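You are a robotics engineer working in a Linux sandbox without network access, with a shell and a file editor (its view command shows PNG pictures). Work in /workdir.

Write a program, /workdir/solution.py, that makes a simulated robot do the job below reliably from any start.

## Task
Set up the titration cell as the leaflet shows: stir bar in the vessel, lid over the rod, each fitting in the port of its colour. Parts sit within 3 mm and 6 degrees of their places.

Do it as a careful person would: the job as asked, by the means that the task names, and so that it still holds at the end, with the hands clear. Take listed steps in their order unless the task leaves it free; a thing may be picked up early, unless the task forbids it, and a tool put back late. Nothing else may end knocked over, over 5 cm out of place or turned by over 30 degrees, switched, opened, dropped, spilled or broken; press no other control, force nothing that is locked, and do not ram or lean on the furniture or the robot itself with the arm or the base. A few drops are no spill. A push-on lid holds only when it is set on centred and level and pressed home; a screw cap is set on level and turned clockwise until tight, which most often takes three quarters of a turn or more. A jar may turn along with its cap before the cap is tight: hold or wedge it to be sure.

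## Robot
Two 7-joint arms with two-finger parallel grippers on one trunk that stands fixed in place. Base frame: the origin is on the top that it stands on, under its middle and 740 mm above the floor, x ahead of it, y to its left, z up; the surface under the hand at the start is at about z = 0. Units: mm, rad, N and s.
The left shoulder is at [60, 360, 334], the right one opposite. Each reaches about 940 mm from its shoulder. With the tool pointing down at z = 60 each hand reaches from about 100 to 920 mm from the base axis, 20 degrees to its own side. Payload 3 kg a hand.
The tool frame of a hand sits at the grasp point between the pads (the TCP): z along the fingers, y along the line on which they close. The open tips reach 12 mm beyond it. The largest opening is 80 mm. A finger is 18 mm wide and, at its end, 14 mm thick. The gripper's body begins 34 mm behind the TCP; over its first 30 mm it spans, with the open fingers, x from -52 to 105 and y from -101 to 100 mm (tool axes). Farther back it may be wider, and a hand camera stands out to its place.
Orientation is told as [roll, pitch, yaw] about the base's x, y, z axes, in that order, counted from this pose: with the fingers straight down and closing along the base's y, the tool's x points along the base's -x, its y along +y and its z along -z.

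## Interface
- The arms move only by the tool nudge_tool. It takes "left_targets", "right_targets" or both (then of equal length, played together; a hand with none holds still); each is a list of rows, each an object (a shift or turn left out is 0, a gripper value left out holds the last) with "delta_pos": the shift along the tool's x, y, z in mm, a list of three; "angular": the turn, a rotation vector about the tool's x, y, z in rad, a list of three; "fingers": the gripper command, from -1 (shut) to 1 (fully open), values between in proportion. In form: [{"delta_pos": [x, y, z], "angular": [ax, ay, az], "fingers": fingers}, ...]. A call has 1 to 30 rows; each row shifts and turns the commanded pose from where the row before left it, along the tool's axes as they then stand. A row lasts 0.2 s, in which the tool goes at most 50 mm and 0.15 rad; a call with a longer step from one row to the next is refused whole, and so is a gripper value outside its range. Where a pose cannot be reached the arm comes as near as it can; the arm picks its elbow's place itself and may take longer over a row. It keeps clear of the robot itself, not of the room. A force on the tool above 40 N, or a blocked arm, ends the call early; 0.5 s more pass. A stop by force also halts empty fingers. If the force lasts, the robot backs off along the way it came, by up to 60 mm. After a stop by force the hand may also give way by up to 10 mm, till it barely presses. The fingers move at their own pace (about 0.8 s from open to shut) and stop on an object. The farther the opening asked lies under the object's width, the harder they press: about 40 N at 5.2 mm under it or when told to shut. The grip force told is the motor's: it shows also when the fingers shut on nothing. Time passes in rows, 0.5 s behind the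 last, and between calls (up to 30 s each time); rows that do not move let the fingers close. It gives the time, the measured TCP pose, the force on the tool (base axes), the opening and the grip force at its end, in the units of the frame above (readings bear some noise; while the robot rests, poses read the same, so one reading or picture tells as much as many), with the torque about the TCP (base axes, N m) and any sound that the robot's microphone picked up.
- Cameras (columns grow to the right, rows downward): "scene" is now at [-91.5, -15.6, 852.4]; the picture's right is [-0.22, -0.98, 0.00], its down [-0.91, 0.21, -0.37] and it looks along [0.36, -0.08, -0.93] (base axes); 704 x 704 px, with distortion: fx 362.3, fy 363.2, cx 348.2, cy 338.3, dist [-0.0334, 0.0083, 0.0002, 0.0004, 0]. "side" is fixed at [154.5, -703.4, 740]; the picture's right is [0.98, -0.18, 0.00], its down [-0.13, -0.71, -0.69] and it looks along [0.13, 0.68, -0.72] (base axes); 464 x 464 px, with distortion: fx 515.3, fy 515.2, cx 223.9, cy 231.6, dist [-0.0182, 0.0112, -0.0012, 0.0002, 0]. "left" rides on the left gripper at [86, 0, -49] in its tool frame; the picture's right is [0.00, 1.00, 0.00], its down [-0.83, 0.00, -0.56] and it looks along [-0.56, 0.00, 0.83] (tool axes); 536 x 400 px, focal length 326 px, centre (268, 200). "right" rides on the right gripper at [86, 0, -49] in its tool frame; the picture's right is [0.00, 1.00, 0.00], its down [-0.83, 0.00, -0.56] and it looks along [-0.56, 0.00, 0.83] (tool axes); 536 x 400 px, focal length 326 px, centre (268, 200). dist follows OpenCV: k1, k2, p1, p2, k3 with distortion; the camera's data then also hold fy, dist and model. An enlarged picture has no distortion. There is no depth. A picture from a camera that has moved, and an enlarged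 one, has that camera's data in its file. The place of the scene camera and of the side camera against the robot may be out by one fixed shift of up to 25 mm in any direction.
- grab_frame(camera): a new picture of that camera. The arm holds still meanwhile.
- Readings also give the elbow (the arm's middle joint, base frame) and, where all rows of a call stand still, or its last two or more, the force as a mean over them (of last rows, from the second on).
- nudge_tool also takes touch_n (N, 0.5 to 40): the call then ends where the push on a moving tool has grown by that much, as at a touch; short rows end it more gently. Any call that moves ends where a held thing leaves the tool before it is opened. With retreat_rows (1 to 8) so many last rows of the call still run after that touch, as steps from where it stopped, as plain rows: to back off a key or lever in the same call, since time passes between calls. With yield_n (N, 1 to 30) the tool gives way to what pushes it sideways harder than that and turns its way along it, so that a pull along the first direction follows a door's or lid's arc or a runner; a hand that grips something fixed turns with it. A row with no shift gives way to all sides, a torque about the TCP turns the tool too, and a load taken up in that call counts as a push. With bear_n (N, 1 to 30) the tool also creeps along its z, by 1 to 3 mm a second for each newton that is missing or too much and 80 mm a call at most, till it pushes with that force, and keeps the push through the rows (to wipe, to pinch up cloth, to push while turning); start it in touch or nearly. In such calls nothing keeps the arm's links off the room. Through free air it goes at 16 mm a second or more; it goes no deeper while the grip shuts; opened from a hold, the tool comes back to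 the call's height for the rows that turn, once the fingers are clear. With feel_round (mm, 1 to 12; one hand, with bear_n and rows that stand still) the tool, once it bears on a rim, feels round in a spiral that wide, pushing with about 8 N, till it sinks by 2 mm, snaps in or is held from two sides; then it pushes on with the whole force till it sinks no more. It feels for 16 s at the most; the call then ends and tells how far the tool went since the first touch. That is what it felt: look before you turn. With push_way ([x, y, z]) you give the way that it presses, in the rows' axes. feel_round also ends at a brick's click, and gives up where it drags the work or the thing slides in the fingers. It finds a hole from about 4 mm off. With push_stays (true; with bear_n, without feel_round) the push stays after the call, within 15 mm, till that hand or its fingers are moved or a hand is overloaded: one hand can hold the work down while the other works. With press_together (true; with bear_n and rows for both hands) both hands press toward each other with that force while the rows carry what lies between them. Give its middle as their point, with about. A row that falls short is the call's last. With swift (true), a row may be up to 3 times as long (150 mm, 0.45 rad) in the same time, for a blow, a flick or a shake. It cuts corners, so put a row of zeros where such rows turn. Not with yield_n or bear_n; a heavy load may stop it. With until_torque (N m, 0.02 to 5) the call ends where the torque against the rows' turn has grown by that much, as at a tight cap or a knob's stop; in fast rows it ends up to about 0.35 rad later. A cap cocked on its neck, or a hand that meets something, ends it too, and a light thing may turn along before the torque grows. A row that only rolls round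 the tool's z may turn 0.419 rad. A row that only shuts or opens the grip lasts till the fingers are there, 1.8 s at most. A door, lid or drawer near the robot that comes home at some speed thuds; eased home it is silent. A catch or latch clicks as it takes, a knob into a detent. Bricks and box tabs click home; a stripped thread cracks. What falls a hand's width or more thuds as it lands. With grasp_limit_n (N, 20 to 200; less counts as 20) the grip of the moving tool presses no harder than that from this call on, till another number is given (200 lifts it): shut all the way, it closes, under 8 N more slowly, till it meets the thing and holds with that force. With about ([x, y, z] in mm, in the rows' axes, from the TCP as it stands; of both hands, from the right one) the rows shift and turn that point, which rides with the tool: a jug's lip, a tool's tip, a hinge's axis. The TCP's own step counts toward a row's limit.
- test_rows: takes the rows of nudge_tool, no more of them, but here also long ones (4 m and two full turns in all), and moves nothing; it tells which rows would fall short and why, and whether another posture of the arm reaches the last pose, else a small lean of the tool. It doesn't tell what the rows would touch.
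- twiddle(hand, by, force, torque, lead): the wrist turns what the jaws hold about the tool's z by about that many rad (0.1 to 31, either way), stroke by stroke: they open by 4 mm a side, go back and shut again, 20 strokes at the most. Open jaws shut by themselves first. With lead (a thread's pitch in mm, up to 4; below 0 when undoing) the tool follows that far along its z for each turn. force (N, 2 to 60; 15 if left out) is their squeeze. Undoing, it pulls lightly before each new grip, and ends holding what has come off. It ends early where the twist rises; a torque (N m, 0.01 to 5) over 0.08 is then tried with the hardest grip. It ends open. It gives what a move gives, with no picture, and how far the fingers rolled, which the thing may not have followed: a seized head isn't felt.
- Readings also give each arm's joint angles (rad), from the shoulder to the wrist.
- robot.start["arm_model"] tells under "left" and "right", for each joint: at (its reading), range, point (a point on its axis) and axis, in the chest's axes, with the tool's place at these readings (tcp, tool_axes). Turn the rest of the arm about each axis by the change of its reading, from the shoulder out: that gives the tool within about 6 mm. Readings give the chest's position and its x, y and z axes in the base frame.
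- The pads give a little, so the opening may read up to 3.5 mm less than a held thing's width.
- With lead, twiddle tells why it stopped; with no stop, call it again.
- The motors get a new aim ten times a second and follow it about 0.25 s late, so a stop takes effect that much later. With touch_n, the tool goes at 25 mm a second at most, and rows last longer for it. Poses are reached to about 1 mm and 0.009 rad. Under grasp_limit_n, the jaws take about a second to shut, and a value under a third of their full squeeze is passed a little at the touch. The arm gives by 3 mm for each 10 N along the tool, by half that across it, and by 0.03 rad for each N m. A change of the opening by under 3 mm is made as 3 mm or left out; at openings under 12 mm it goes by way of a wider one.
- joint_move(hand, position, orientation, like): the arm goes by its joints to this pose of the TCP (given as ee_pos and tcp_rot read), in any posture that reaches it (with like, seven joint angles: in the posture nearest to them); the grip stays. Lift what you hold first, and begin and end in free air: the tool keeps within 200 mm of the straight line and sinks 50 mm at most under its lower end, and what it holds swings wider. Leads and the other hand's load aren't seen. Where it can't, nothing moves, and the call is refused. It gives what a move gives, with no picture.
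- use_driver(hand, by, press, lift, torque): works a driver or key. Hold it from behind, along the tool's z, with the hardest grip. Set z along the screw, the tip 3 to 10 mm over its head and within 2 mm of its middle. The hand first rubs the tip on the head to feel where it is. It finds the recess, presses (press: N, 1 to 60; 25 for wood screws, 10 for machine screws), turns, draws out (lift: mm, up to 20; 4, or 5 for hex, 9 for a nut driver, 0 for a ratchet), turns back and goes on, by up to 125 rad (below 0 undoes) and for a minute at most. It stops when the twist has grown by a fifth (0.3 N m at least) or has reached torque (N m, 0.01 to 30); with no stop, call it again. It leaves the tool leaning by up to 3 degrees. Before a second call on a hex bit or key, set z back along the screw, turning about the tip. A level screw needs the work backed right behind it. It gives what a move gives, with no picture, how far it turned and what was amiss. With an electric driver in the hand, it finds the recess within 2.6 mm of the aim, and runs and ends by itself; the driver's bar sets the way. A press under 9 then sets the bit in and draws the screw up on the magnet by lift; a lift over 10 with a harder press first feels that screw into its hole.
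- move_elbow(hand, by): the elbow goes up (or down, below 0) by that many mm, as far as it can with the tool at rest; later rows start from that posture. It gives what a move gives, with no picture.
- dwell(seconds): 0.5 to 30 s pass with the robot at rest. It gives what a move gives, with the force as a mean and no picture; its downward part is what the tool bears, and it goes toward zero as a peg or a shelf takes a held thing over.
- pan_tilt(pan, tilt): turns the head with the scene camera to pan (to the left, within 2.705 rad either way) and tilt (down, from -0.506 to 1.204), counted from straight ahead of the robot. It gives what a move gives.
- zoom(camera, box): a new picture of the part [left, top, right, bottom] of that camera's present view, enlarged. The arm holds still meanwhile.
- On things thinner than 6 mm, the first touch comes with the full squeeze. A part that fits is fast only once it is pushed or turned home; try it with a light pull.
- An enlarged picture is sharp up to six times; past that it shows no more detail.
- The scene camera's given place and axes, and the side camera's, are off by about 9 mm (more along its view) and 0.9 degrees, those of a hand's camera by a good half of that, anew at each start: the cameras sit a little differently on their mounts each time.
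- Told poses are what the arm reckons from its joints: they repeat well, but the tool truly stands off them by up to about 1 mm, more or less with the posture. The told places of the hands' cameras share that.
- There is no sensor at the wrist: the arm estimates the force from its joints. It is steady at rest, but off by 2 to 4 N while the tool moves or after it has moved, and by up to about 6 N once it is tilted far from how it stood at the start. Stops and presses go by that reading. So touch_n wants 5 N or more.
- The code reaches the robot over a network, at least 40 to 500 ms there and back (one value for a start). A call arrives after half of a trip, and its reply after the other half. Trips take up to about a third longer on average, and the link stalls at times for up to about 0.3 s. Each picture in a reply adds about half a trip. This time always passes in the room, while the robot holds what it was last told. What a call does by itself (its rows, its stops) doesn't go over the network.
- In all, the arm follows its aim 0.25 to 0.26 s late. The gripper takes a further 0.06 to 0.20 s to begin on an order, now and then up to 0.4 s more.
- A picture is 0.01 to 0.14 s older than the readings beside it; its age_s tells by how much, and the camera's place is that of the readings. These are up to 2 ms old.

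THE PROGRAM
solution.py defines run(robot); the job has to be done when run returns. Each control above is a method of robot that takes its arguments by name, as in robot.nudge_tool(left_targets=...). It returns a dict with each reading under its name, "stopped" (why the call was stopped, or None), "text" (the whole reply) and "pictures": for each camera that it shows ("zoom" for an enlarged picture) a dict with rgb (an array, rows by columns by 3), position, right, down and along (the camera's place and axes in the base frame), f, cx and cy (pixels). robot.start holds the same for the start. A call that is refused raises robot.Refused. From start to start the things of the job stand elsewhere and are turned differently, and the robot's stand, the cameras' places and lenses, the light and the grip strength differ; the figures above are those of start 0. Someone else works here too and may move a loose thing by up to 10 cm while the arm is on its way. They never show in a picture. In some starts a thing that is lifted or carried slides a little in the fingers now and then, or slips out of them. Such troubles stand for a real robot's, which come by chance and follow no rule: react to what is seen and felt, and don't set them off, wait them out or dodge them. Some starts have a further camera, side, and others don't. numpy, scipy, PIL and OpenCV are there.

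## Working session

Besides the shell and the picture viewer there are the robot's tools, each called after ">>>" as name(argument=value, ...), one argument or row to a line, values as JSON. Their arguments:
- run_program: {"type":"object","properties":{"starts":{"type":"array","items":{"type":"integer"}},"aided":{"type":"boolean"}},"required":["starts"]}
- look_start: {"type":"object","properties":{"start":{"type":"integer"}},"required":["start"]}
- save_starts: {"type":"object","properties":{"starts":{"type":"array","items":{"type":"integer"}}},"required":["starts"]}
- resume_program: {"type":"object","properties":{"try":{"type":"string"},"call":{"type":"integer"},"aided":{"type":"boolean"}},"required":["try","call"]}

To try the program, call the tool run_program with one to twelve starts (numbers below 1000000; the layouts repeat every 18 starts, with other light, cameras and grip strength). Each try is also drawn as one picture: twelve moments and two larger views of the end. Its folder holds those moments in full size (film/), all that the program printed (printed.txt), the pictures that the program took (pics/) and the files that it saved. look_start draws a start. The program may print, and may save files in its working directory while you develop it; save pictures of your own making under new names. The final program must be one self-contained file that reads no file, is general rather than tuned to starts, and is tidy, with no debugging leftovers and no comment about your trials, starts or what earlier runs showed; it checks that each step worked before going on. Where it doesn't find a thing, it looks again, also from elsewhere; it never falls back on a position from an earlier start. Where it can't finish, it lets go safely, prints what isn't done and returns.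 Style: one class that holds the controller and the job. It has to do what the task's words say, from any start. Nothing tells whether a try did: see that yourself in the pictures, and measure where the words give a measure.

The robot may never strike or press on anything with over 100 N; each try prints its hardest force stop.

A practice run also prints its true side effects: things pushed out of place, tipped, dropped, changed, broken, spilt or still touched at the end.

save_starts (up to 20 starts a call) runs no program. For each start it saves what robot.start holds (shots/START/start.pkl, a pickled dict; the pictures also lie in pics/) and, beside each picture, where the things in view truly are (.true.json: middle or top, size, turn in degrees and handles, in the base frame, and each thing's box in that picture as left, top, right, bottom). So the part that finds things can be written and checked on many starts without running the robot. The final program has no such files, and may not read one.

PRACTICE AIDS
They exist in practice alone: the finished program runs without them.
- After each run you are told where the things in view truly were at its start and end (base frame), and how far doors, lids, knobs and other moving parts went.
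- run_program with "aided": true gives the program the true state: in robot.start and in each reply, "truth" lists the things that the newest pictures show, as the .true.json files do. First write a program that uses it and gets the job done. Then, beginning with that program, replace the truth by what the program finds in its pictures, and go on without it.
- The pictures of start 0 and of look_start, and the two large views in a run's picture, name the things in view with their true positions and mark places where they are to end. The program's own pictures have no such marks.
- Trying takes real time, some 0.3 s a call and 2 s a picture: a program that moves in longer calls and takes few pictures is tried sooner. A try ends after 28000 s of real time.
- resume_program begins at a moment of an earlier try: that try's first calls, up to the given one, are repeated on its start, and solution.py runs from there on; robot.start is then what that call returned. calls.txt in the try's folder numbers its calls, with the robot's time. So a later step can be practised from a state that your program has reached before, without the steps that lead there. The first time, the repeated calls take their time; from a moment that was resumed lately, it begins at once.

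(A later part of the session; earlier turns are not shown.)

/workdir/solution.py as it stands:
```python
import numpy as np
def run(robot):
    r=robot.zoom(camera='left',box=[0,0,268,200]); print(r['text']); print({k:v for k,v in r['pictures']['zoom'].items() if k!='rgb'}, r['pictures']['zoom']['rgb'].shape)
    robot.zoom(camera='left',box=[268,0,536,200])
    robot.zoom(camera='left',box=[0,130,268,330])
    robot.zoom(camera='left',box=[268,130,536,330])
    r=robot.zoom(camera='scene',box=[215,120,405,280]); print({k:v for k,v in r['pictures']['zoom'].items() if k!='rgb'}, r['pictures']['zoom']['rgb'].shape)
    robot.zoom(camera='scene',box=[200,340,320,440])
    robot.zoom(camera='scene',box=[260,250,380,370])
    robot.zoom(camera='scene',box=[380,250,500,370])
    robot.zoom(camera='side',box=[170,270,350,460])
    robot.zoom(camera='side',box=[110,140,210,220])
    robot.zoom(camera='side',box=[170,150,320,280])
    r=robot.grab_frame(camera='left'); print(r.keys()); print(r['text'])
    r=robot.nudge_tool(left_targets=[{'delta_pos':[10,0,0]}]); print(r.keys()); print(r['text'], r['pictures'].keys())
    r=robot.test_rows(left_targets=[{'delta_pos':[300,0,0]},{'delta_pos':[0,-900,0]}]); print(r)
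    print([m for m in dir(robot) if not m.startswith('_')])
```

```bash
cd /workdir; cat > /tmp/a.py <<'E'
import json,glob,pickle
for s in list(range(36)):
    T={}
    for f in glob.glob(f'shots/{s}/pics/*.true.json'):
        for t in json.load(open(f))['things']:
            T[t['name']]=t
    d=pickle.load(open(f'shots/{s}/start.pkl','rb'))
    P=d['pictures']
    print(s,d['left_ee_pos'],d['right_ee_pos'],[ (T[n]['centre'][:2],T[n]['yaw']) for n in ('cell stand','cell lid')],P['scene']['f'],P['scene']['rgb'].shape,P['left']['f'],P['left']['rgb'].shape,P['side']['position'] if 'side' in P else None)
E
python3 /tmp/a.py; which gcc g++ cc; python3 -c "import numba" ; pip list 2>/dev/null
```

```text
0 [557.2, -54.4, 316.7] [387.4, -456.2, 349.2] [([249.0, -35.0], -105.0), ([146.0, 184.0], -161.0)] 362.3 (704, 704, 3) 325.9 (400, 536, 3) [ 154.5 -703.4  740. ]
1 [432.8, 513.2, 332.9] [623.6, 27.3, 324.5] [([402.0, 312.0], -121.0), ([281.0, 498.0], 119.0)] 325.6 (704, 704, 3) 325.9 (400, 536, 3) [-314.1 -517.4  897.6]
2 [592.8, 205.8, 307.1] [495.9, -190.5, 302.8] [([336.0, 75.0], -73.0), ([172.0, 237.0], 21.0)] 305.8 (704, 704, 3) 325.9 (400, 536, 3) [ 148.  -609.5  683.7]
3 [634.2, 184.7, 371.3] [515.5, -217.0, 298.2] [([400.0, -61.0], -156.0), ([190.0, 405.0], 175.0)] 342.0 (704, 704, 3) 325.9 (400, 536, 3) [ 357.2 -779.7  966.6]
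4 [320.0, 458.0, 313.2] [536.4, 93.0, 380.8] [([408.0, 224.0], 58.0), ([324.0, 493.0], -138.0)] 286.0 (704, 704, 3) 325.9 (400, 536, 3) [  97.5 -201.   839.3]
5 [582.2, 145.3, 348.4] [519.9, -341.6, 371.9] [([409.0, -1.0], 48.0), ([182.0, 179.0], -117.0)] 286.3 (704, 704, 3) 325.9 (400, 536, 3) [ 177.4 -629.3  813.1]
6 [518.8, 192.8, 388.0] [676.5, -170.9, 313.7] [([315.0, 126.0], -126.0), ([265.0, 440.0], -164.0)] 346.4 (704, 704, 3) 325.9 (400, 536, 3) [ 479.2 -929.4  851.5]
7 [606.1, 159.7, 329.3] [452.0, -282.9, 318.3] [([308.0, 72.0], -6.0), ([310.0, 272.0], 44.0)] 306.4 (704, 704, 3) 325.9 (400, 536, 3) [ 161.9 -592.1  663. ]
8 [625.9, 268.7, 289.9] [626.8, -255.6, 314.8] [([380.0, 46.0], -98.0), ([343.0, 212.0], 140.0)] 298.4 (704, 704, 3) 325.9 (400, 536, 3) [ 500.  -543.7  818.7]
9 [313.1, 477.1, 308.8] [546.0, 41.6, 365.6] [([395.0, 381.0], 45.0), ([187.0, 504.0], 122.0)] 348.6 (704, 704, 3) 325.9 (400, 536, 3) [ -56.1 -263.7  756.1]
10 [516.9, 467.2, 387.8] [479.0, -75.2, 351.9] [([224.0, 149.0], 151.0), ([205.0, 343.0], -46.0)] 322.9 (704, 704, 3) 325.9 (400, 536, 3) [-146.4 -289.9  940.9]
11 [655.1, 180.1, 307.6] [572.8, -359.7, 383.8] [([247.0, 62.0], -78.0), ([388.0, 365.0], 168.0)] 304.0 (704, 704, 3) 325.9 (400, 536, 3) [ 341.2 -624.7  828. ]
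12 [453.2, 245.9, 316.9] [635.3, -181.8, 301.4] [([409.0, -4.0], -137.0), ([415.0, 381.0], -114.0)] 364.6 (704, 704, 3) 325.9 (400, 536, 3) [ 332.9 -635.6  681.8]
13 [551.2, 97.6, 308.3] [382.4, -369.8, 343.9] [([416.0, -11.0], 0.0), ([388.0, 357.0], -48.0)] 323.6 (704, 704, 3) 325.9 (400, 536, 3) [ 108.2 -691.6  690.7]
14 [499.1, 448.7, 321.1] [599.5, -2.4, 327.2] [([174.0, 198.0], -130.0), ([352.0, 293.0], -95.0)] 351.5 (704, 704, 3) 325.9 (400, 536, 3) [ -81.  -293.4  806.6]
15 [462.3, 487.0, 322.0] [660.5, -22.6, 316.5] [([414.0, 196.0], -54.0), ([133.0, 490.0], 119.0)] 332.7 (704, 704, 3) 325.9 (400, 536, 3) [ 51.4 696.  862.8]
16 [539.7, 229.3, 352.5] [548.1, -225.1, 336.4] [([268.0, 165.0], -173.0), ([248.0, 411.0], -93.0)] 293.2 (704, 704, 3) 325.9 (400, 536, 3) [ 382.4 -586.7  766. ]
17 [526.2, 312.8, 303.4] [694.7, -360.0, 303.1] [([190.0, 75.0], 61.0), ([374.0, 142.0], 154.0)] 374.8 (704, 704, 3) 325.9 (400, 536, 3) [ 609.4 -691.8  771.3]
18 [555.2, -73.1, 356.6] [400.8, -405.4, 337.0] [([249.0, -35.0], -105.0), ([146.0, 184.0], -161.0)] 336.4 (704, 704, 3) 325.9 (400, 536, 3) [ 186.6 -699.5  699.7]
19 [372.6, 558.7, 287.7] [484.9, 1.3, 383.8] [([402.0, 312.0], -121.0), ([281.0, 498.0], 119.0)] 378.6 (704, 704, 3) 325.9 (400, 536, 3) [-373.5 -570.6  884.2]
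20 [553.6, 153.2, 360.7] [518.0, -279.4, 323.9] [([336.0, 75.0], -73.0), ([172.0, 237.0], 21.0)] 304.4 (704, 704, 3) 325.9 (400, 536, 3) [ 477.5 -670.7  598.8]
21 [562.4, 203.1, 356.1] [492.6, -265.9, 289.3] [([400.0, -61.0], -156.0), ([190.0, 405.0], 175.0)] 294.0 (704, 704, 3) 325.9 (400, 536, 3) [  83.1 -620.   651.5]
22 [439.2, 530.6, 328.9] [590.2, 107.0, 314.4] [([408.0, 224.0], 58.0), ([324.0, 493.0], -138.0)] 376.6 (704, 704, 3) 325.9 (400, 536, 3) [ 104.2 -148.7  864.4]
23 [538.3, 177.2, 359.3] [462.7, -231.0, 358.3] [([409.0, -1.0], 48.0), ([182.0, 179.0], -117.0)] 308.3 (704, 704, 3) 325.9 (400, 536, 3) [ 205.  -661.3  678.8]
24 [551.5, 248.1, 371.4] [575.9, -157.9, 330.2] [([315.0, 126.0], -126.0), ([265.0, 440.0], -164.0)] 338.2 (704, 704, 3) 325.9 (400, 536, 3) [-175.4 -291.4  834.6]
25 [526.4, 159.6, 329.0] [507.2, -209.7, 354.0] [([308.0, 72.0], -6.0), ([310.0, 272.0], 44.0)] 311.8 (704, 704, 3) 325.9 (400, 536, 3) [ 377.5 -595.2  678.1]
26 [666.7, 198.9, 387.2] [511.7, -212.4, 391.0] [([380.0, 46.0], -98.0), ([343.0, 212.0], 140.0)] 355.7 (704, 704, 3) 325.9 (400, 536, 3) [ 138.8 -673.5  671.9]
27 [422.8, 521.6, 363.2] [602.1, 48.1, 292.4] [([395.0, 381.0], 45.0), ([187.0, 504.0], 122.0)] 323.0 (704, 704, 3) 325.9 (400, 536, 3) [ -28.2 -329.4  659.7]
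28 [499.5, 448.8, 336.4] [514.2, -118.5, 391.5] [([224.0, 149.0], 151.0), ([205.0, 343.0], -46.0)] 348.8 (704, 704, 3) 325.9 (400, 536, 3) [ 427.9 -581.8  695.8]
29 [498.2, 169.5, 369.2] [579.4, -264.9, 331.1] [([247.0, 62.0], -78.0), ([388.0, 365.0], 168.0)] 298.3 (704, 704, 3) 325.9 (400, 536, 3) [ 154.4 -675.2  634.2]
30 [493.8, 242.8, 377.4] [562.6, -157.3, 350.3] [([409.0, -4.0], -137.0), ([415.0, 381.0], -114.0)] 323.3 (704, 704, 3) 325.9 (400, 536, 3) [-126.3 -268.6  898.5]
31 [558.3, 43.0, 301.1] [438.3, -388.5, 326.5] [([416.0, -11.0], 0.0), ([388.0, 357.0], -48.0)] 353.3 (704, 704, 3) 325.9 (400, 536, 3) [  79.6 -710.6  678.2]
32 [419.0, 320.6, 367.3] [536.4, -91.3, 355.9] [([174.0, 198.0], -130.0), ([352.0, 293.0], -95.0)] 328.8 (704, 704, 3) 325.9 (400, 536, 3) [-120.5 -250.2  836. ]
33 [444.8, 503.3, 345.6] [639.2, -27.7, 379.5] [([414.0, 196.0], -54.0), ([133.0, 490.0], 119.0)] 312.1 (704, 704, 3) 325.9 (400, 536, 3) [ -67.3 -358.7  717.7]
34 [531.4, 324.8, 326.6] [545.9, -124.7, 286.8] [([268.0, 165.0], -173.0), ([248.0, 411.0], -93.0)] 387.0 (704, 704, 3) 325.9 (400, 536, 3) [ 331.2 -522.7  746.8]
35 [493.5, 262.3, 344.8] [694.6, -360.2, 344.7] [([190.0, 75.0], 61.0), ([374.0, 142.0], 154.0)] 309.6 (704, 704, 3) 325.9 (400, 536, 3) [ 196.4 -780.5  744.6]which: no gcc in (/usr/local/sbin:/usr/local/bin:/usr/sbin:/usr/bin:/sbin:/bin)
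which: no g++ in (/usr/local/sbin:/usr/local/bin:/usr/sbin:/usr/bin:/sbin:/bin)
which: no cc in (/usr/local/sbin:/usr/local/bin:/usr/sbin:/usr/bin:/sbin:/bin)
Traceback (most recent call last):
  File "<string>", line 1, in <module>
    import numba
ModuleNotFoundError: No module named 'numba'
```

```bash
cd /workdir; mkdir -p dev; cat > dev/kin.py <<'E'
import numpy as np, pickle, json, glob
from scipy.spatial.transform import Rotation as Rot
DOWN=np.diag([-1.,1.,-1.])
def rz(a): return Rot.from_rotvec([0,0,a]).as_matrix()
def rots(axis,a):
    K=np.array([[0,-axis[2],axis[1]],[axis[2],0,-axis[0]],[-axis[1],axis[0],0]])
    return np.eye(3)+np.sin(a)[...,None,None]*K+(1-np.cos(a))[...,None,None]*(K@K)
class Arm:
    def __init__(s,m,chest):
        s.lo,s.hi=np.array(m['range']).T
        ax=np.array(m['axis'],float); pt=np.array(m['point'],float)+chest
        ax/=np.linalg.norm(ax,axis=1)[:,None]
        tcp=np.array(m['tcp'])+chest; R=Rot.from_matrix(np.array(m['tool_axes']).T).as_matrix()
        for i in range(6,-1,-1):
            Q=rots(ax[i],np.array(-m['at'][i]))
            ax[i+1:]=ax[i+1:]@Q.T; pt[i+1:]=(pt[i+1:]-pt[i])@Q.T+pt[i]
            tcp=Q@(tcp-pt[i])+pt[i]; R=Q@R
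        s.ax,s.pt,s.tcp,s.R=ax,pt,tcp,R
    def frames(s,q):
        q=np.atleast_2d(q); n=len(q)
        R=np.broadcast_to(np.eye(3),(n,3,3)); t=np.zeros((n,3)); Rs=[];ts=[]
        for i in range(7):
            Q=rots(s.ax[i],q[:,i])
            t=t+np.einsum('nij,nj->ni',R,s.pt[i]-Q@s.pt[i]); R=R@Q
            Rs.append(R);ts.append(t)
        return np.stack(Rs,1),np.stack(ts,1)
    def fk(s,q):
        R,t=s.frames(q); return R[:,6]@s.tcp+t[:,6],R[:,6]@s.R
def load(s): return pickle.load(open(f'/workdir/shots/{s}/start.pkl','rb'))
def truth(s):
    T={}
    for f in glob.glob(f'/workdir/shots/{s}/pics/*.true.json'):
        for t in json.load(open(f))['things']:
            n=t['name']
            if n=='leaflet' and t['centre'][0] in (622,572) and t['yaw']==-90 and t['centre'][1]<-150: n='leaflet2'
            T[n]=t
    return T
if __name__=='__main__':
    np.set_printoptions(precision=3,suppress=True)
    for st in (0,5):
      d=load(st)
      for h in ('left','right'):
        a=Arm(d['arm_model'][h],np.array(d['chest position']))
        print(a.ax.T,a.pt.T,a.tcp,a.R,sep='\n')
        for s in range(1,4):
            e=load(s); print(a.fk(np.array(e['arm_model'][h]['at']))[0][0]-e[h+'_ee_pos'])
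E
python3 dev/kin.py | head -36
cat > /tmp/b.py <<'E'
import sys; sys.path.insert(0,'dev')
from kin import *
import cv2
def ortho(p,z=0,res=4):
    xs=np.arange(900,-300,-res); ys=np.arange(1200,-1000,-res)
    X,Y=np.meshgrid(xs,ys,indexing='ij'); P=np.stack([X,Y,0*X+z],-1).reshape(-1,3).astype(float)
    R=np.array([p['right'],p['down'],p['along']]); C=(P-p['position'])@R.T
    u=C[:,:2]/np.maximum(C[:,2:],1); r2=(u**2).sum(1,keepdims=True); k=p['dist']
    u=u*(1+k[0]*r2+k[1]*r2**2)
    uv=(u*[p['f'],p['fy']]+[p['cx'],p['cy']]).astype(np.float32).reshape(X.shape+(2,))
    im=cv2.remap(p['rgb'][...,::-1].copy(),uv[...,0],uv[...,1],cv2.INTER_LINEAR)
    for x in range(-200,900,200): cv2.line(im,(0,(900-x)//res),(999,(900-x)//res),(0,200,200),1)
    for y in range(-800,1200,200): cv2.line(im,((1200-y)//res,0),((1200-y)//res,999),(0,200,200) if y else (0,0,255),1)
    return im
I=[ortho(load(s)['pictures']['scene']) for s in (0,2,7,3,12,15,4,9,16)]
cv2.imwrite('v/a.png',np.vstack([np.hstack(I[i:i+3]) for i in (0,3,6)]))
E
python3 /tmp/b.py
```

```text
[[ 0.  0.  0.  0.  0.  0.  0.]
 [ 0.  1. -0.  1. -0.  1. -0.]
 [-1.  0. -1. -0. -1. -0. -1.]]
[[  59.9     59.9     59.922  142.385   59.895   59.895  -28.102]
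 [ 360.1    360.1    360.099  360.093  360.162  360.162  360.076]
 [ 334.     334.     650.008  650.085 1034.071 1034.071 1141.093]]
[ -28.186  360.105 1241.093]
[[ 1. -0. -0.]
 [ 0.  1.  0.]
 [ 0. -0.  1.]]
[-0.333  0.232  0.058]
[-0.04   0.039  0.198]
[-0.37  -0.102  0.013]
[[ 0. -0.  0. -0.  0. -0.  0.]
 [ 0.  1.  0.  1. -0.  1. -0.]
 [ 1.  0.  1.  0.  1.  0.  1.]]
[[  59.9     59.9     59.97   142.399   59.947   59.947  -28.055]
 [-359.9   -359.9   -359.908 -359.894 -359.941 -359.941 -359.897]
 [ 334.     334.     650.066  650.05  1034.129 1034.129 1141.089]]
[ -27.975 -359.937 1241.089]
[[ 1.  0.  0.]
 [-0.  1. -0.]
 [-0.  0.  1.]]
[-0.124  0.52  -0.052]
[-0.208  0.078 -0.105]
[-0.411  0.057 -0.102]
[[ 0. -0.  0.  0.  0.  0.  0.]
 [ 0.  1.  0.  1. -0.  1. -0.]
 [-1.  0. -1. -0. -1. -0. -1.]]
[[  60.1     60.1     60.084  142.596   60.078   60.078  -27.893]
 [ 360.1    360.1    360.136  360.084  360.119  360.119  360.154]
 [ 333.9    333.9    649.932  649.986 1033.98  1033.98  1141.034]]
[ -27.974  360.124 1241.034]
[[ 1.  0. -0.]
 [-0.  1.  0.]
 [ 0. -0.  1.]]
```

View /workdir/v/a.png

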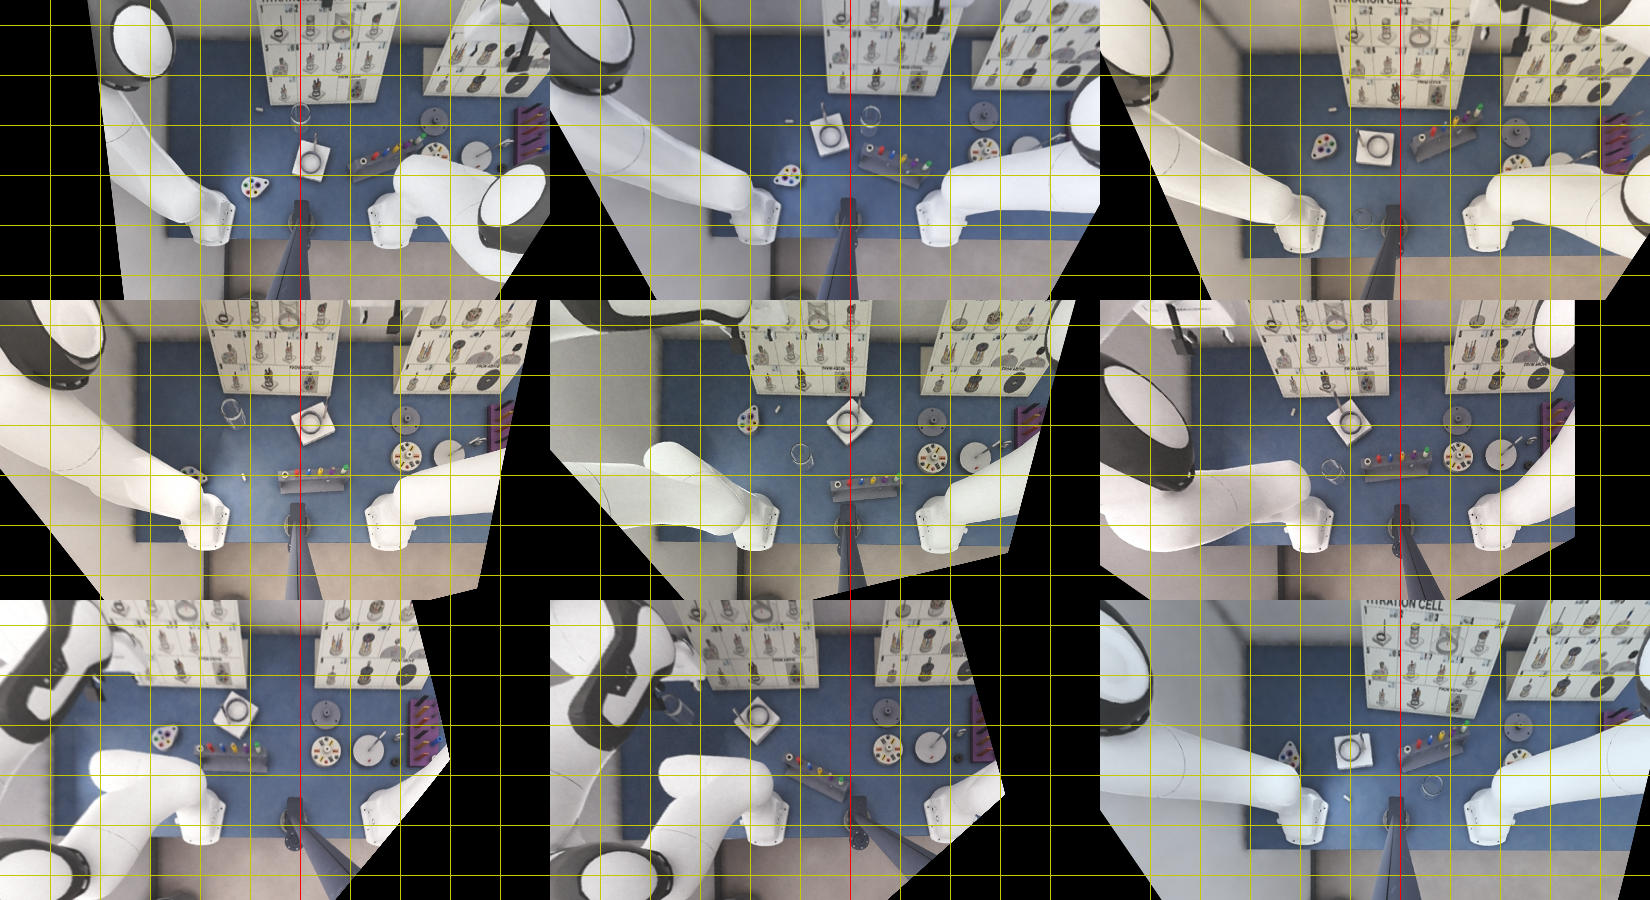

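```bash
cd /workdir; cat > dev/base.py <<'E'
import numpy as np, pickle, time
from scipy.spatial.transform import Rotation as Rot
np.set_printoptions(precision=3,suppress=True,linewidth=160)
DOWN=np.diag([-1.,1.,-1.])
def rz(a):
    a=np.asarray(a,float); c,s=np.cos(a),np.sin(a); o=np.zeros_like(a)
    return np.stack([c,-s,o,s,c,o,o,o,o+1],-1).reshape(a.shape+(3,3))
def ry(a):
    a=np.asarray(a,float); c,s=np.cos(a),np.sin(a); o=np.zeros_like(a)
    return np.stack([c,o,s,o,o+1,o,-s,o,c],-1).reshape(a.shape+(3,3))
LO=np.array([-2.862,-1.728,-2.862,0.105,-2.862,-0.576,-3.648]);HI=np.array([2.862,1.728,2.862,3.037,2.862,3.124,2.077])
def ik(hand,p,R,step=0.04):
    s=-1 if hand=='left' else 1; S=np.array([60,-360*s,334.])
    q7=np.arange(LO[6],HI[6],step)
    R6=R@rz(-s*q7); d=p-R6@np.array([-88,0,207.])-S
    a,b=np.hypot(82.5,316),np.hypot(82.5,384)
    c=((d**2).sum(1)-a*a-b*b)/(2*a*b)
    with np.errstate(invalid='ignore'):
        q4=np.arccos(c)+np.arctan2(82.5,316)+np.arctan2(82.5,384)
        v4=ry(-q4)@np.array([82.5,0,316])+np.array([-82.5,0,384]); v6=np.einsum('nji,nj->ni',R6,d)
        t=np.arcsin(-v6[:,1]/v4[:,0])
    out=[]
    for t5 in (t,np.sign(t)*np.pi-t):
        q6=np.arctan2(v4[:,0]*np.cos(t5),v4[:,2])-np.arctan2(v6[:,0],v6[:,2]); q6=(q6+1.5)%(2*np.pi)-1.5
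        R3=R6@ry(-q6)@rz(-t5)@ry(-q4)
        for g in (1,-1):
            q2=g*np.arccos(np.clip(R3[:,2,2],-1,1)); q1=np.arctan2(g*R3[:,1,2],g*R3[:,0,2]); q3=np.arctan2(g*R3[:,2,1],-g*R3[:,2,0])
            out.append(np.stack([s*q1,q2,s*q3,q4,s*t5,q6,q7],1))
    q=np.concatenate(out)
    return q[((q>LO+0.02)&(q<HI-0.02)).all(1)]
class Ex:
    def __init__(s,robot):
        s.r=robot; s.last=robot.start; s.log=[]
    def pose(s,h):
        return np.array(s.last[h+'_ee_pos']),Rot.from_euler('xyz',s.last[h+'_tcp_rot']).as_matrix()@DOWN
    def note(s,h,r,tag):
        s.last=r
        print(tag,'t',r['t'],r[h+'_ee_pos'],r[h+'_tcp_rot'],'F',r[h+'_ft_force'],'open',r[h+'_opening'],r[h+'_grasp_force'],'q',r[h+'_joint angles'],r['stopped'] or '')
        return r
    def jm(s,h,p,yaw,R=None,like=None):
        R=rz(yaw)@DOWN if R is None else R
        if like is None:
            q=ik(h,np.array(p,float),R); like=q[np.argmin(np.abs(q[:,2])+np.abs(q[:,4])*.5)]
        print(' like',like)
        return s.note(h,s.r.joint_move(hand=h,position=[float(v) for v in p],orientation=Rot.from_matrix(R@DOWN).as_euler('xyz').tolist(),like=[float(v) for v in like]),'jm')
    def rows(s,h,p,yaw,R=None,step=30,fingers=None,astep=0.14):
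        p0,R0=s.pose(h); R=rz(yaw)@DOWN if R is None else R
        w=Rot.from_matrix(R0.T@R).as_rotvec(); d=np.array(p)-p0
        n=int(max(1,np.ceil(np.linalg.norm(d)/step),np.ceil(np.linalg.norm(w)/astep)))
        rows=[]
        for i in range(n):
            Ri=R0@Rot.from_rotvec(w*i/n).as_matrix()
            rows.append({'delta_pos':(Ri.T@d/n).tolist(),'angular':(w/n).tolist()})
        if fingers is not None: rows[0]['fingers']=fingers
        return rows
    def go(s,h,p,yaw,R=None,step=30,fingers=None,**kw):
        return s.note(h,s.r.nudge_tool(**{h+'_targets':s.rows(h,p,yaw,R,step,fingers)},**kw),'go %s %.3f'%(np.round(p,1),yaw or 0))
    def grip(s,h,mm,**kw):
        return s.note(h,s.r.nudge_tool(**{h+'_targets':[{'fingers':mm/40-1}]},**kw),'grip %s'%mm)
    def snap(s,h,tag,P=None,span=None,cam=None):
        cam=cam or h
        if P is None: pic=s.r.grab_frame(camera=cam)['pictures'][cam]
        else:
            if cam in('left','right'):
                p,R=s.pose(cam); c=p+R@[86,0,-49]; A=np.array([[0,1,0],[-.827,0,-.562],[-.562,0,.827]])@R.T; f,cx,cy,W,H=325.9,268,200,536,400
            else:
                k=s.r.start['pictures'][cam]; c=k['position'];A=np.array([k['right'],k['down'],k['along']]); f,cx,cy=k['f'],k['cx'],k['cy'];H,W=k['rgb'].shape[:2]
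            v=A@(np.array(P)-c); u=v[:2]/v[2]*f+[cx,cy]; hh=min(span/v[2]*f/2,H/2); ww=hh*W/H
            u=np.clip(u,[ww,hh],[W-ww,H-hh])
            pic=s.r.zoom(camera=cam,box=[int(u[0]-ww),int(u[1]-hh),int(u[0]+ww),int(u[1]+hh)])['pictures']['zoom']
        s.log.append(dict(tag=tag,hand=h,cam=cam,pic=pic,read={k:v for k,v in s.last.items() if k not in('pictures','text')}))
    def save(s): pickle.dump(s.log,open('log.pkl','wb'))
E
cat > dev/e1.py <<'E'
def run(robot):
    e=Ex(robot); L='left'
    try:
        e.snap(L,'fingers',e.pose(L)[0],120)
        e.snap(L,'hand',e.pose(L)[0]+[0,0,40],300,cam='scene')
        e.snap('right','hand',e.pose('right')[0]+[0,0,40],300,cam='scene')
        e.snap(L,'hand',e.pose(L)[0]+[0,0,40],300,cam='side')
        for i in range(3): e.go(L,[400,0,320],0)
        for i in range(3): e.note(L,robot.nudge_tool(left_targets=[{'delta_pos':[0,0,0]}]),'zero')
        for i in range(5): e.note(L,robot.nudge_tool(left_targets=[{'delta_pos':[0.3,0,0]}]),'0.3')
        S=np.array([235,-31,30.])
        for yaw,z in ((0,200),(-1.5,200),(-3.0,200),(0.8,200)):
            p=S+rz(yaw)@[-30,0,0]; p[2]=z
            e.jm(L,p,yaw); e.snap(L,'stand',S+[0,0,20],220)
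        e.snap(L,'hand',e.pose(L)[0]+[0,0,40],300,cam='side')
        S=np.array([140,195,18.])
        e.jm(L,[200,150,200],-2.0)
        for yaw,z in ((-2.0,100),(-3.5,100),(-5,100)):
            p=S+rz(yaw)@[-10,0,0]; p[2]=z
            try:
                e.jm(L,p,yaw); e.snap(L,'lid',S,130)
            except Exception as x: print(x)
        e.go(L,[250,150,250],-3.5)
        e.go(L,[397,10,250],-1.5)
        e.go(L,[397,10,150],-1.5); e.snap(L,'vessel',[397,10,50],130)
        e.go(L,[397,10,150],0); e.snap(L,'vessel',[397,10,50],130)
        e.go(L,[440,176,150],0)
        e.go(L,[440,176,60],0);e.snap(L,'bar',[457,176,5],60)
        e.go(L,[350,176,300],0)
        e.grip(L,16); e.snap(L,'fingers',e.pose(L)[0],80)
        e.grip(L,0); e.snap(L,'fingers',e.pose(L)[0],80)
        e.go(L,[350,176,300],1.57);e.snap(L,'hand',e.pose(L)[0]+[0,0,40],300,cam='side')
    finally: e.save()
E
cat dev/base.py dev/e1.py > solution.py
```

```text
(no output)
```

>>> run_program(
  starts=[0],
  aided=true,
)

```text
start 0: the program ran to its end; ended at 63 s after 44 calls; force stops 0; side effects: none; picture: runs/004_start0/film.png
truly, at the start (base frame, mm): cell stand middle [249.0, -35.0, 70.0], turned -105.0 degrees; titration vessel middle [397.0, 10.0, 43.0], turned 157.0 degrees; long stir bar middle [457.0, 176.0, 5.0], turned -99.0 degrees; cell lid middle [146.0, 184.0, 19.0], turned -161.0 degrees; electrode sleeve middle [214.0, -216.0, 98.0], turned -69.0 degrees; glass electrode middle [270.0, -366.0, 79.0], turned -69.0 degrees; dosing tip middle [242.0, -291.0, 81.0], turned -69.0 degrees; temperature probe middle [256.0, -328.0, 83.0], turned -69.0 degrees; drying tube middle [285.0, -403.0, 117.0], turned -69.0 degrees; port stopper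 middle [228.0, -253.0, 107.0], turned -69.0 degrees; leaflet middle [580.0, -74.0, 133.0], turned -87.0 degrees; keeper disc middle [418.0, -525.0, 12.0], turned -90.0 degrees; fitting holder middle [249.0, -310.0, 49.0], turned -69.0 degrees; slotted carrier middle [273.0, -525.0, 18.0], turned -90.0 degrees; leaflet middle [622.0, -690.0, 133.0], turned -90.0 degrees; basket foot middle [278.0, -690.0, 74.0], turned -90.0 degrees
truly, at the end (base frame, mm): cell stand middle [249.0, -35.0, 70.0], turned -105.0 degrees; titration vessel middle [397.0, 10.0, 43.0], turned 157.0 degrees; long stir bar middle [457.0, 176.0, 5.0], turned -99.0 degrees; cell lid middle [146.0, 184.0, 19.0], turned -161.0 degrees; electrode sleeve middle [214.0, -216.0, 98.0], turned -69.0 degrees; glass electrode middle [270.0, -366.0, 79.0], turned -69.0 degrees; dosing tip middle [242.0, -291.0, 81.0], turned -69.0 degrees; temperature probe middle [256.0, -328.0, 83.0], turned -69.0 degrees; drying tube middle [285.0, -403.0, 117.0], turned -69.0 degrees; port stopper middle [228.0, -253.0, 107.0], turned -69.0 degrees; keeper disc middle [418.0, -525.0, 12.0], turned -90.0 degrees; fitting holder middle [249.0, -310.0, 49.0], turned -69.0 degrees; slotted carrier middle [273.0, -525.0, 18.0], turned -90.0 degrees; leaflet middle [580.0, -74.0, 133.0], turned -87.0 degrees; leaflet middle [622.0, -690.0, 133.0], turned -90.0 degrees; basket foot middle [278.0, -690.0, 74.0], turned -90.0 degrees
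.698, -0.021, 0.663, -0.363] 
 like [ 0.994 -0.112  0.091  2.585  0.016  0.669 -1.928]
jm t 22.4 [264.9, -26.5, 200.1] [-0.003, 0.0, -3.004] F [0.4, 0.5, -0.2] open 79.9 0.0 q [1.014, -0.112, 0.072, 2.583, 0.01, 0.672, -1.929] 
 like [ 1.363 -0.105 -0.152  2.576 -0.026  0.67   2.032]
jm t 29.1 [214.0, -52.9, 200.2] [0.0, -0.002, 0.801] F [1.4, 0.6, -0.1] open 79.9 0.1 q [1.272, -0.105, -0.059, 2.576, -0.012, 0.67, 2.023] 
 like [-0.007 -1.62   1.233  3.016  1.241  1.661 -1.888]
jm t 36.1 [200.0, 150.2, 200.3] [0.002, 0.004, -1.999] F [0.3, 0.4, -0.5] open 79.9 0.1 q [0.035, -1.524, 1.201, 3.023, 1.196, 1.564, -1.852] 
 like [-0.518 -0.377  1.261  3.017 -2.146 -0.431  0.912]
it found no way there; nothing moved
 like [-0.605 -0.481  1.373  3.002 -2.01  -0.525 -0.688]
it found no way there; nothing moved
 like [-0.536 -0.492  1.376  3.004 -1.998 -0.535 -2.128]
it found no way there; nothing moved
go [250 150 250] -3.500 t 39.9 [250.4, 150.2, 249.8] [0.005, -0.004, 2.782] F [0.4, 0.8, 0.2] open 79.9 0.1 q [-0.031, -1.147, 0.915, 2.911, 0.855, 1.297, -3.346] 
go [397  10 250] -1.500 t 43.6 [396.8, 9.4, 249.8] [0.0, 0.002, -1.499] F [0.5, 0.3, 0.3] open 79.9 0.0 q [-0.803, -1.082, 1.4, 2.29, 1.089, 1.374, -1.445] 
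go [397  10 150] -1.500 t 45.2 [397.9, 10.0, 149.9] [0.0, 0.002, -1.503] F [1.8, 0.3, -0.1] open 79.9 0.1 q [-0.892, -0.981, 1.677, 2.344, 1.183, 1.103, -1.471] 
go [397  10 150] 0.000 t 48.6 [396.5, 10.3, 149.6] [-0.005, -0.005, 0.007] F [0.0, -0.2, -0.1] open 79.9 0.0 q [-0.883, -0.983, 1.676, 2.353, 1.194, 1.098, 0.033] 
go [440 176 150] 0.000 t 51.0 [440.1, 175.9, 150.1] [-0.004, 0.003, -0.004] F [0.8, -0.6, -0.2] open 79.9 0.1 q [-1.049, -0.923, 1.58, 2.55, 1.18, 1.047, -0.351] 
go [440 176  60] 0.000 t 52.5 [440.6, 176.2, 59.9] [0.007, -0.003, -0.003] F [1.2, 0.3, 0.5] open 79.9 0.1 q [-1.241, -0.969, 1.895, 2.506, 1.407, 0.906, -0.45] 
go [350 176 300] 0.000 t 55.7 [350.7, 175.7, 300.9] [0.003, 0.004, -0.002] F [1.2, 0.4, 0.4] open 79.9 0.1 q [-0.56, -1.124, 0.979, 2.658, 0.855, 1.424, -0.161] 
grip 16 t 57.2 [350.6, 175.7, 300.7] [0.003, 0.004, -0.002] F [1.2, 0.4, 0.5] open 16.0 0.0 q [-0.56, -1.124, 0.979, 2.658, 0.855, 1.424, -0.161] 
grip 0 t 58.8 [350.6, 175.7, 300.6] [0.003, 0.004, -0.002] F [1.1, 0.2, 0.5] open 0.0 30.4 q [-0.56, -1.124, 0.979, 2.658, 0.855, 1.424, -0.161] 
go [350 176 300] 1.570 t 62.4 [350.0, 176.1, 299.5] [-0.004, 0.002, 1.576] F [-0.5, -0.6, -0.2] open 0.0 31.3 q [-0.695, -1.326, 1.033, 2.644, 0.988, 1.593, 1.304]
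```

```bash
cd /workdir; ls runs runs/003*; cat runs/003*/printed.txt
```

```text
runs:
002_start0
004_start0ls: cannot access 'runs/003*': No such file or directory
cat: 'runs/003*/printed.txt': No such file or directory
```

```bash
cd /workdir; ls runs/004*; head -24 runs/004*/printed.txt; cat > dev/mont.py <<'E'
import sys,pickle,cv2,numpy as np
def mont(ims,cols,out,w=536,h=400):
    T=[]
    for im in ims:
        s=min(w/im.shape[1],h/im.shape[0]); im=cv2.resize(im,None,fx=s,fy=s,interpolation=cv2.INTER_AREA if s<1 else cv2.INTER_CUBIC)
        t=np.zeros((h,w,3),np.uint8); t[:im.shape[0],:im.shape[1]]=im[:h,:w]; T.append(t)
    while len(T)%cols: T.append(np.zeros((h,w,3),np.uint8))
    cv2.imwrite(out,np.vstack([np.hstack(T[i:i+cols]) for i in range(0,len(T),cols)]))
if __name__=='__main__':
    L=pickle.load(open(sys.argv[1]+'/log.pkl','rb'))
    idx=eval(sys.argv[2]) if len(sys.argv)>2 else range(len(L))
    ims=[]
    for i in idx:
        im=L[i]['pic']['rgb'][...,::-1].copy(); cv2.putText(im,f"{i} {L[i]['tag']}",(5,20),0,.6,(0,255,255),2); ims.append(im)
    mont(ims,int(sys.argv[3]) if len(sys.argv)>3 else 3,'/workdir/v/a.png')
E
python3 dev/mont.py runs/004_start0 'range(16)' 4
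```

```text
calls.txt
film
film.png
log.pkl
pics
printed.txt
solution.py
go [400   0 320] 0.000 t 3.5 [399.3, 0.1, 319.4] [-0.002, -0.003, 0.0] F [0.0, 1.0, -0.7] open 79.9 0.0 q [0.644, -0.147, 0.166, 2.271, 0.028, 1.012, 0.794] 
go [400   0 320] 0.000 t 4.5 [400.8, -0.3, 320.6] [0.0, 0.0, 0.0] F [0.4, 0.8, -0.6] open 79.9 0.1 q [0.642, -0.143, 0.166, 2.262, 0.028, 1.019, 0.792] 
go [400   0 320] 0.000 t 5.5 [400.2, 1.2, 320.6] [0.0, 0.0, 0.0] F [0.4, 0.0, -0.9] open 79.9 0.0 q [0.642, -0.147, 0.166, 2.267, 0.028, 1.019, 0.791] 
zero t 6.5 [400.1, 1.2, 320.6] [0.0, 0.0, 0.0] F [0.4, 0.0, -0.9] open 79.9 0.0 q [0.642, -0.147, 0.166, 2.267, 0.028, 1.019, 0.791] 
zero t 7.5 [400.1, 1.2, 320.6] [0.0, 0.0, 0.0] F [0.4, 0.2, -0.9] open 79.9 0.0 q [0.642, -0.147, 0.166, 2.267, 0.028, 1.019, 0.791] 
zero t 8.4 [400.1, 1.2, 320.6] [0.0, 0.0, 0.0] F [0.4, 0.1, -0.9] open 79.9 0.2 q [0.642, -0.147, 0.166, 2.267, 0.028, 1.019, 0.791] 
0.3 t 9.4 [400.1, 1.2, 320.6] [0.0, 0.0, 0.0] F [0.3, 0.2, -0.8] open 79.9 0.0 q [0.642, -0.147, 0.166, 2.267, 0.028, 1.019, 0.791] 
0.3 t 10.4 [399.4, 0.5, 320.7] [0.0, 0.0, 0.0] F [0.8, 0.9, -0.4] open 79.9 0.0 q [0.642, -0.147, 0.166, 2.267, 0.028, 1.019, 0.792] 
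0.3 t 11.3 [399.5, 0.5, 320.6] [0.0, 0.0, 0.0] F [0.6, 0.7, -0.4] open 79.9 0.0 q [0.642, -0.147, 0.166, 2.267, 0.028, 1.019, 0.792] 
0.3 t 12.3 [398.4, 1.1, 320.5] [0.0, 0.0, 0.0] F [0.6, 1.0, -0.3] open 79.9 0.0 q [0.644, -0.15, 0.166, 2.271, 0.03, 1.018, 0.792] 
0.3 t 13.3 [398.4, 1.1, 320.5] [0.0, 0.0, 0.0] F [0.6, 1.0, -0.2] open 79.9 0.1 q [0.644, -0.148, 0.166, 2.271, 0.03, 1.018, 0.792] 
 like [ 1.295 -0.17  -0.081  2.65  -0.022  0.661  1.232]
jm t 15.3 [204.6, -31.3, 200.4] [-0.001, -0.002, 0.0] F [0.5, 0.7, 0.1] open 79.9 0.1 q [1.29, -0.171, -0.075, 2.649, -0.023, 0.661, 1.236] 
 like [ 1.153 -0.218 -0.03   2.702 -0.011  0.658 -0.368]
jm t 18.9 [233.3, -1.1, 199.7] [0.0, 0.005, -1.501] F [-0.2, -0.7, 0.3] open 79.9 0.0 q [1.176, -0.215, -0.056, 2.698, -0.021, 0.663, -0.363] 
 like [ 0.994 -0.112  0.091  2.585  0.016  0.669 -1.928]
jm t 22.4 [264.9, -26.5, 200.1] [-0.003, 0.0, -3.004] F [0.4, 0.5, -0.2] open 79.9 0.0 q [1.014, -0.112, 0.072, 2.583, 0.01, 0.672, -1.929] 
 like [ 1.363 -0.105 -0.152  2.576 -0.026  0.67   2.032]
jm t 29.1 [214.0, -52.9, 200.2] [0.0, -0.002, 0.801] F [1.4, 0.6, -0.1] open 79.9 0.1 q [1.272, -0.105, -0.059, 2.576, -0.012, 0.67, 2.023] 
 like [-0.007 -1.62   1.233  3.016  1.241  1.661 -1.888]
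jm t 36.1 [200.0, 150.2, 200.3] [0.002, 0.004, -1.999] F [0.3, 0.4, -0.5] open 79.9 0.1 q [0.035, -1.524, 1.201, 3.023, 1.196, 1.564, -1.852] 
 like [-0.518 -0.377  1.261  3.017 -2.146 -0.431  0.912]
it found no way there; nothing moved
 like [-0.605 -0.481  1.373  3.002 -2.01  -0.525 -0.688]Traceback (most recent call last):
  File "/workdir/dev/mont.py", line 14, in <module>
    im=L[i]['pic']['rgb'][...,::-1].copy(); cv2.putText(im,f"{i} {L[i]['tag']}",(5,20),0,.6,(0,255,255),2); ims.append(im)
       ~^^^
IndexError: list index out of range
```

View /workdir/v/a.png

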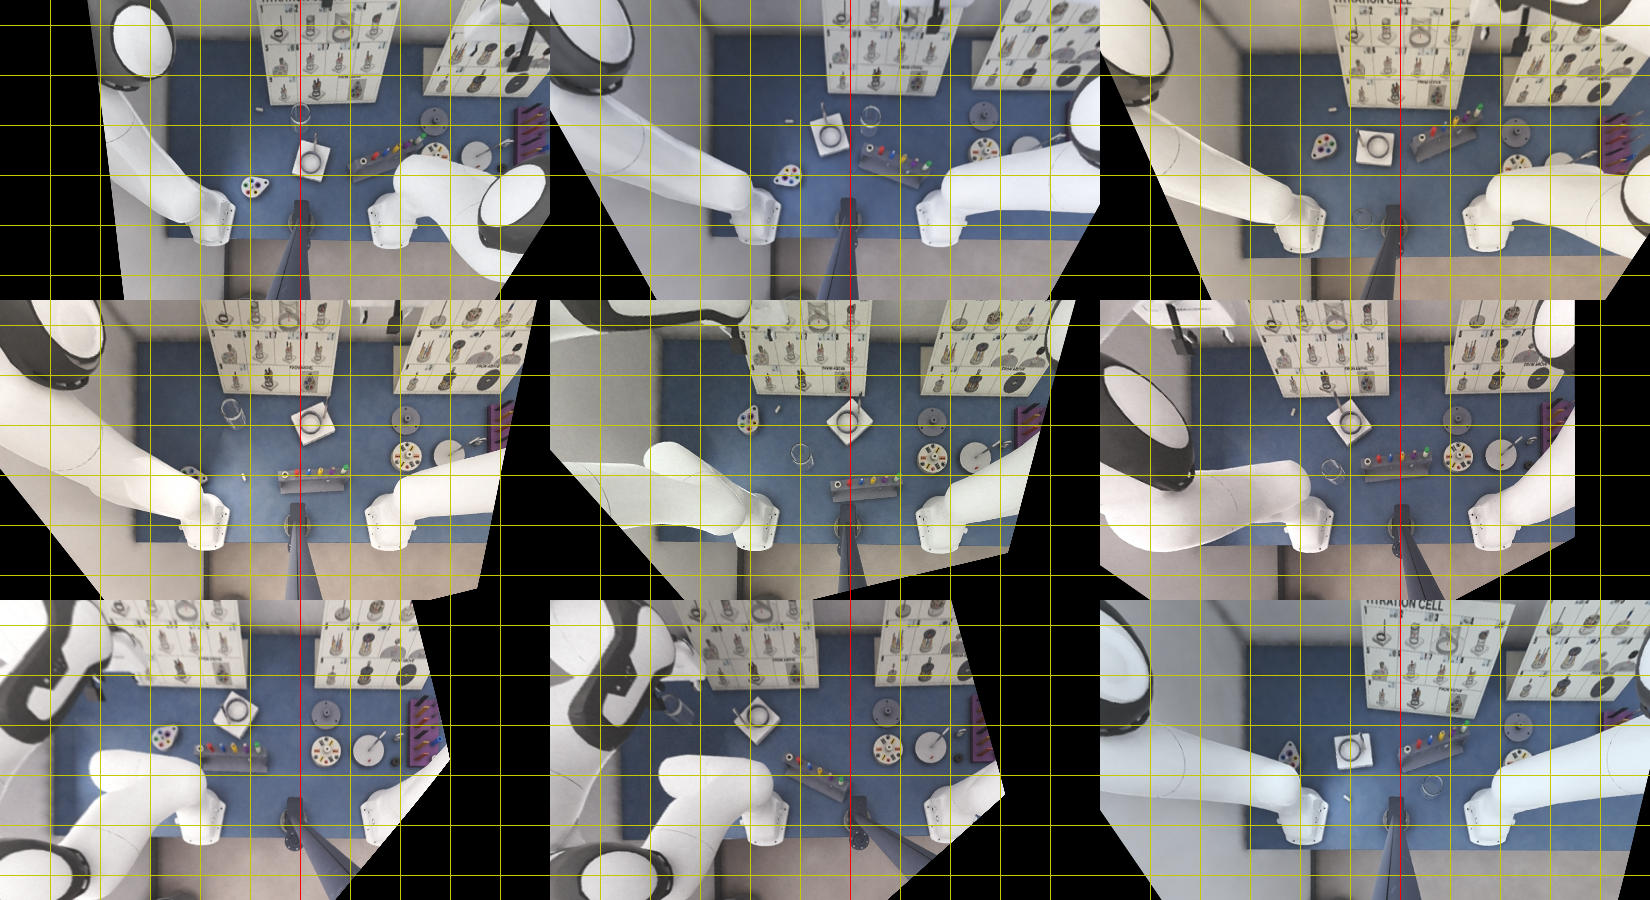

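```bash
cd /workdir; python3 dev/mont.py runs/004_start0 'range(15)' 4
```

```text
(no output)
```

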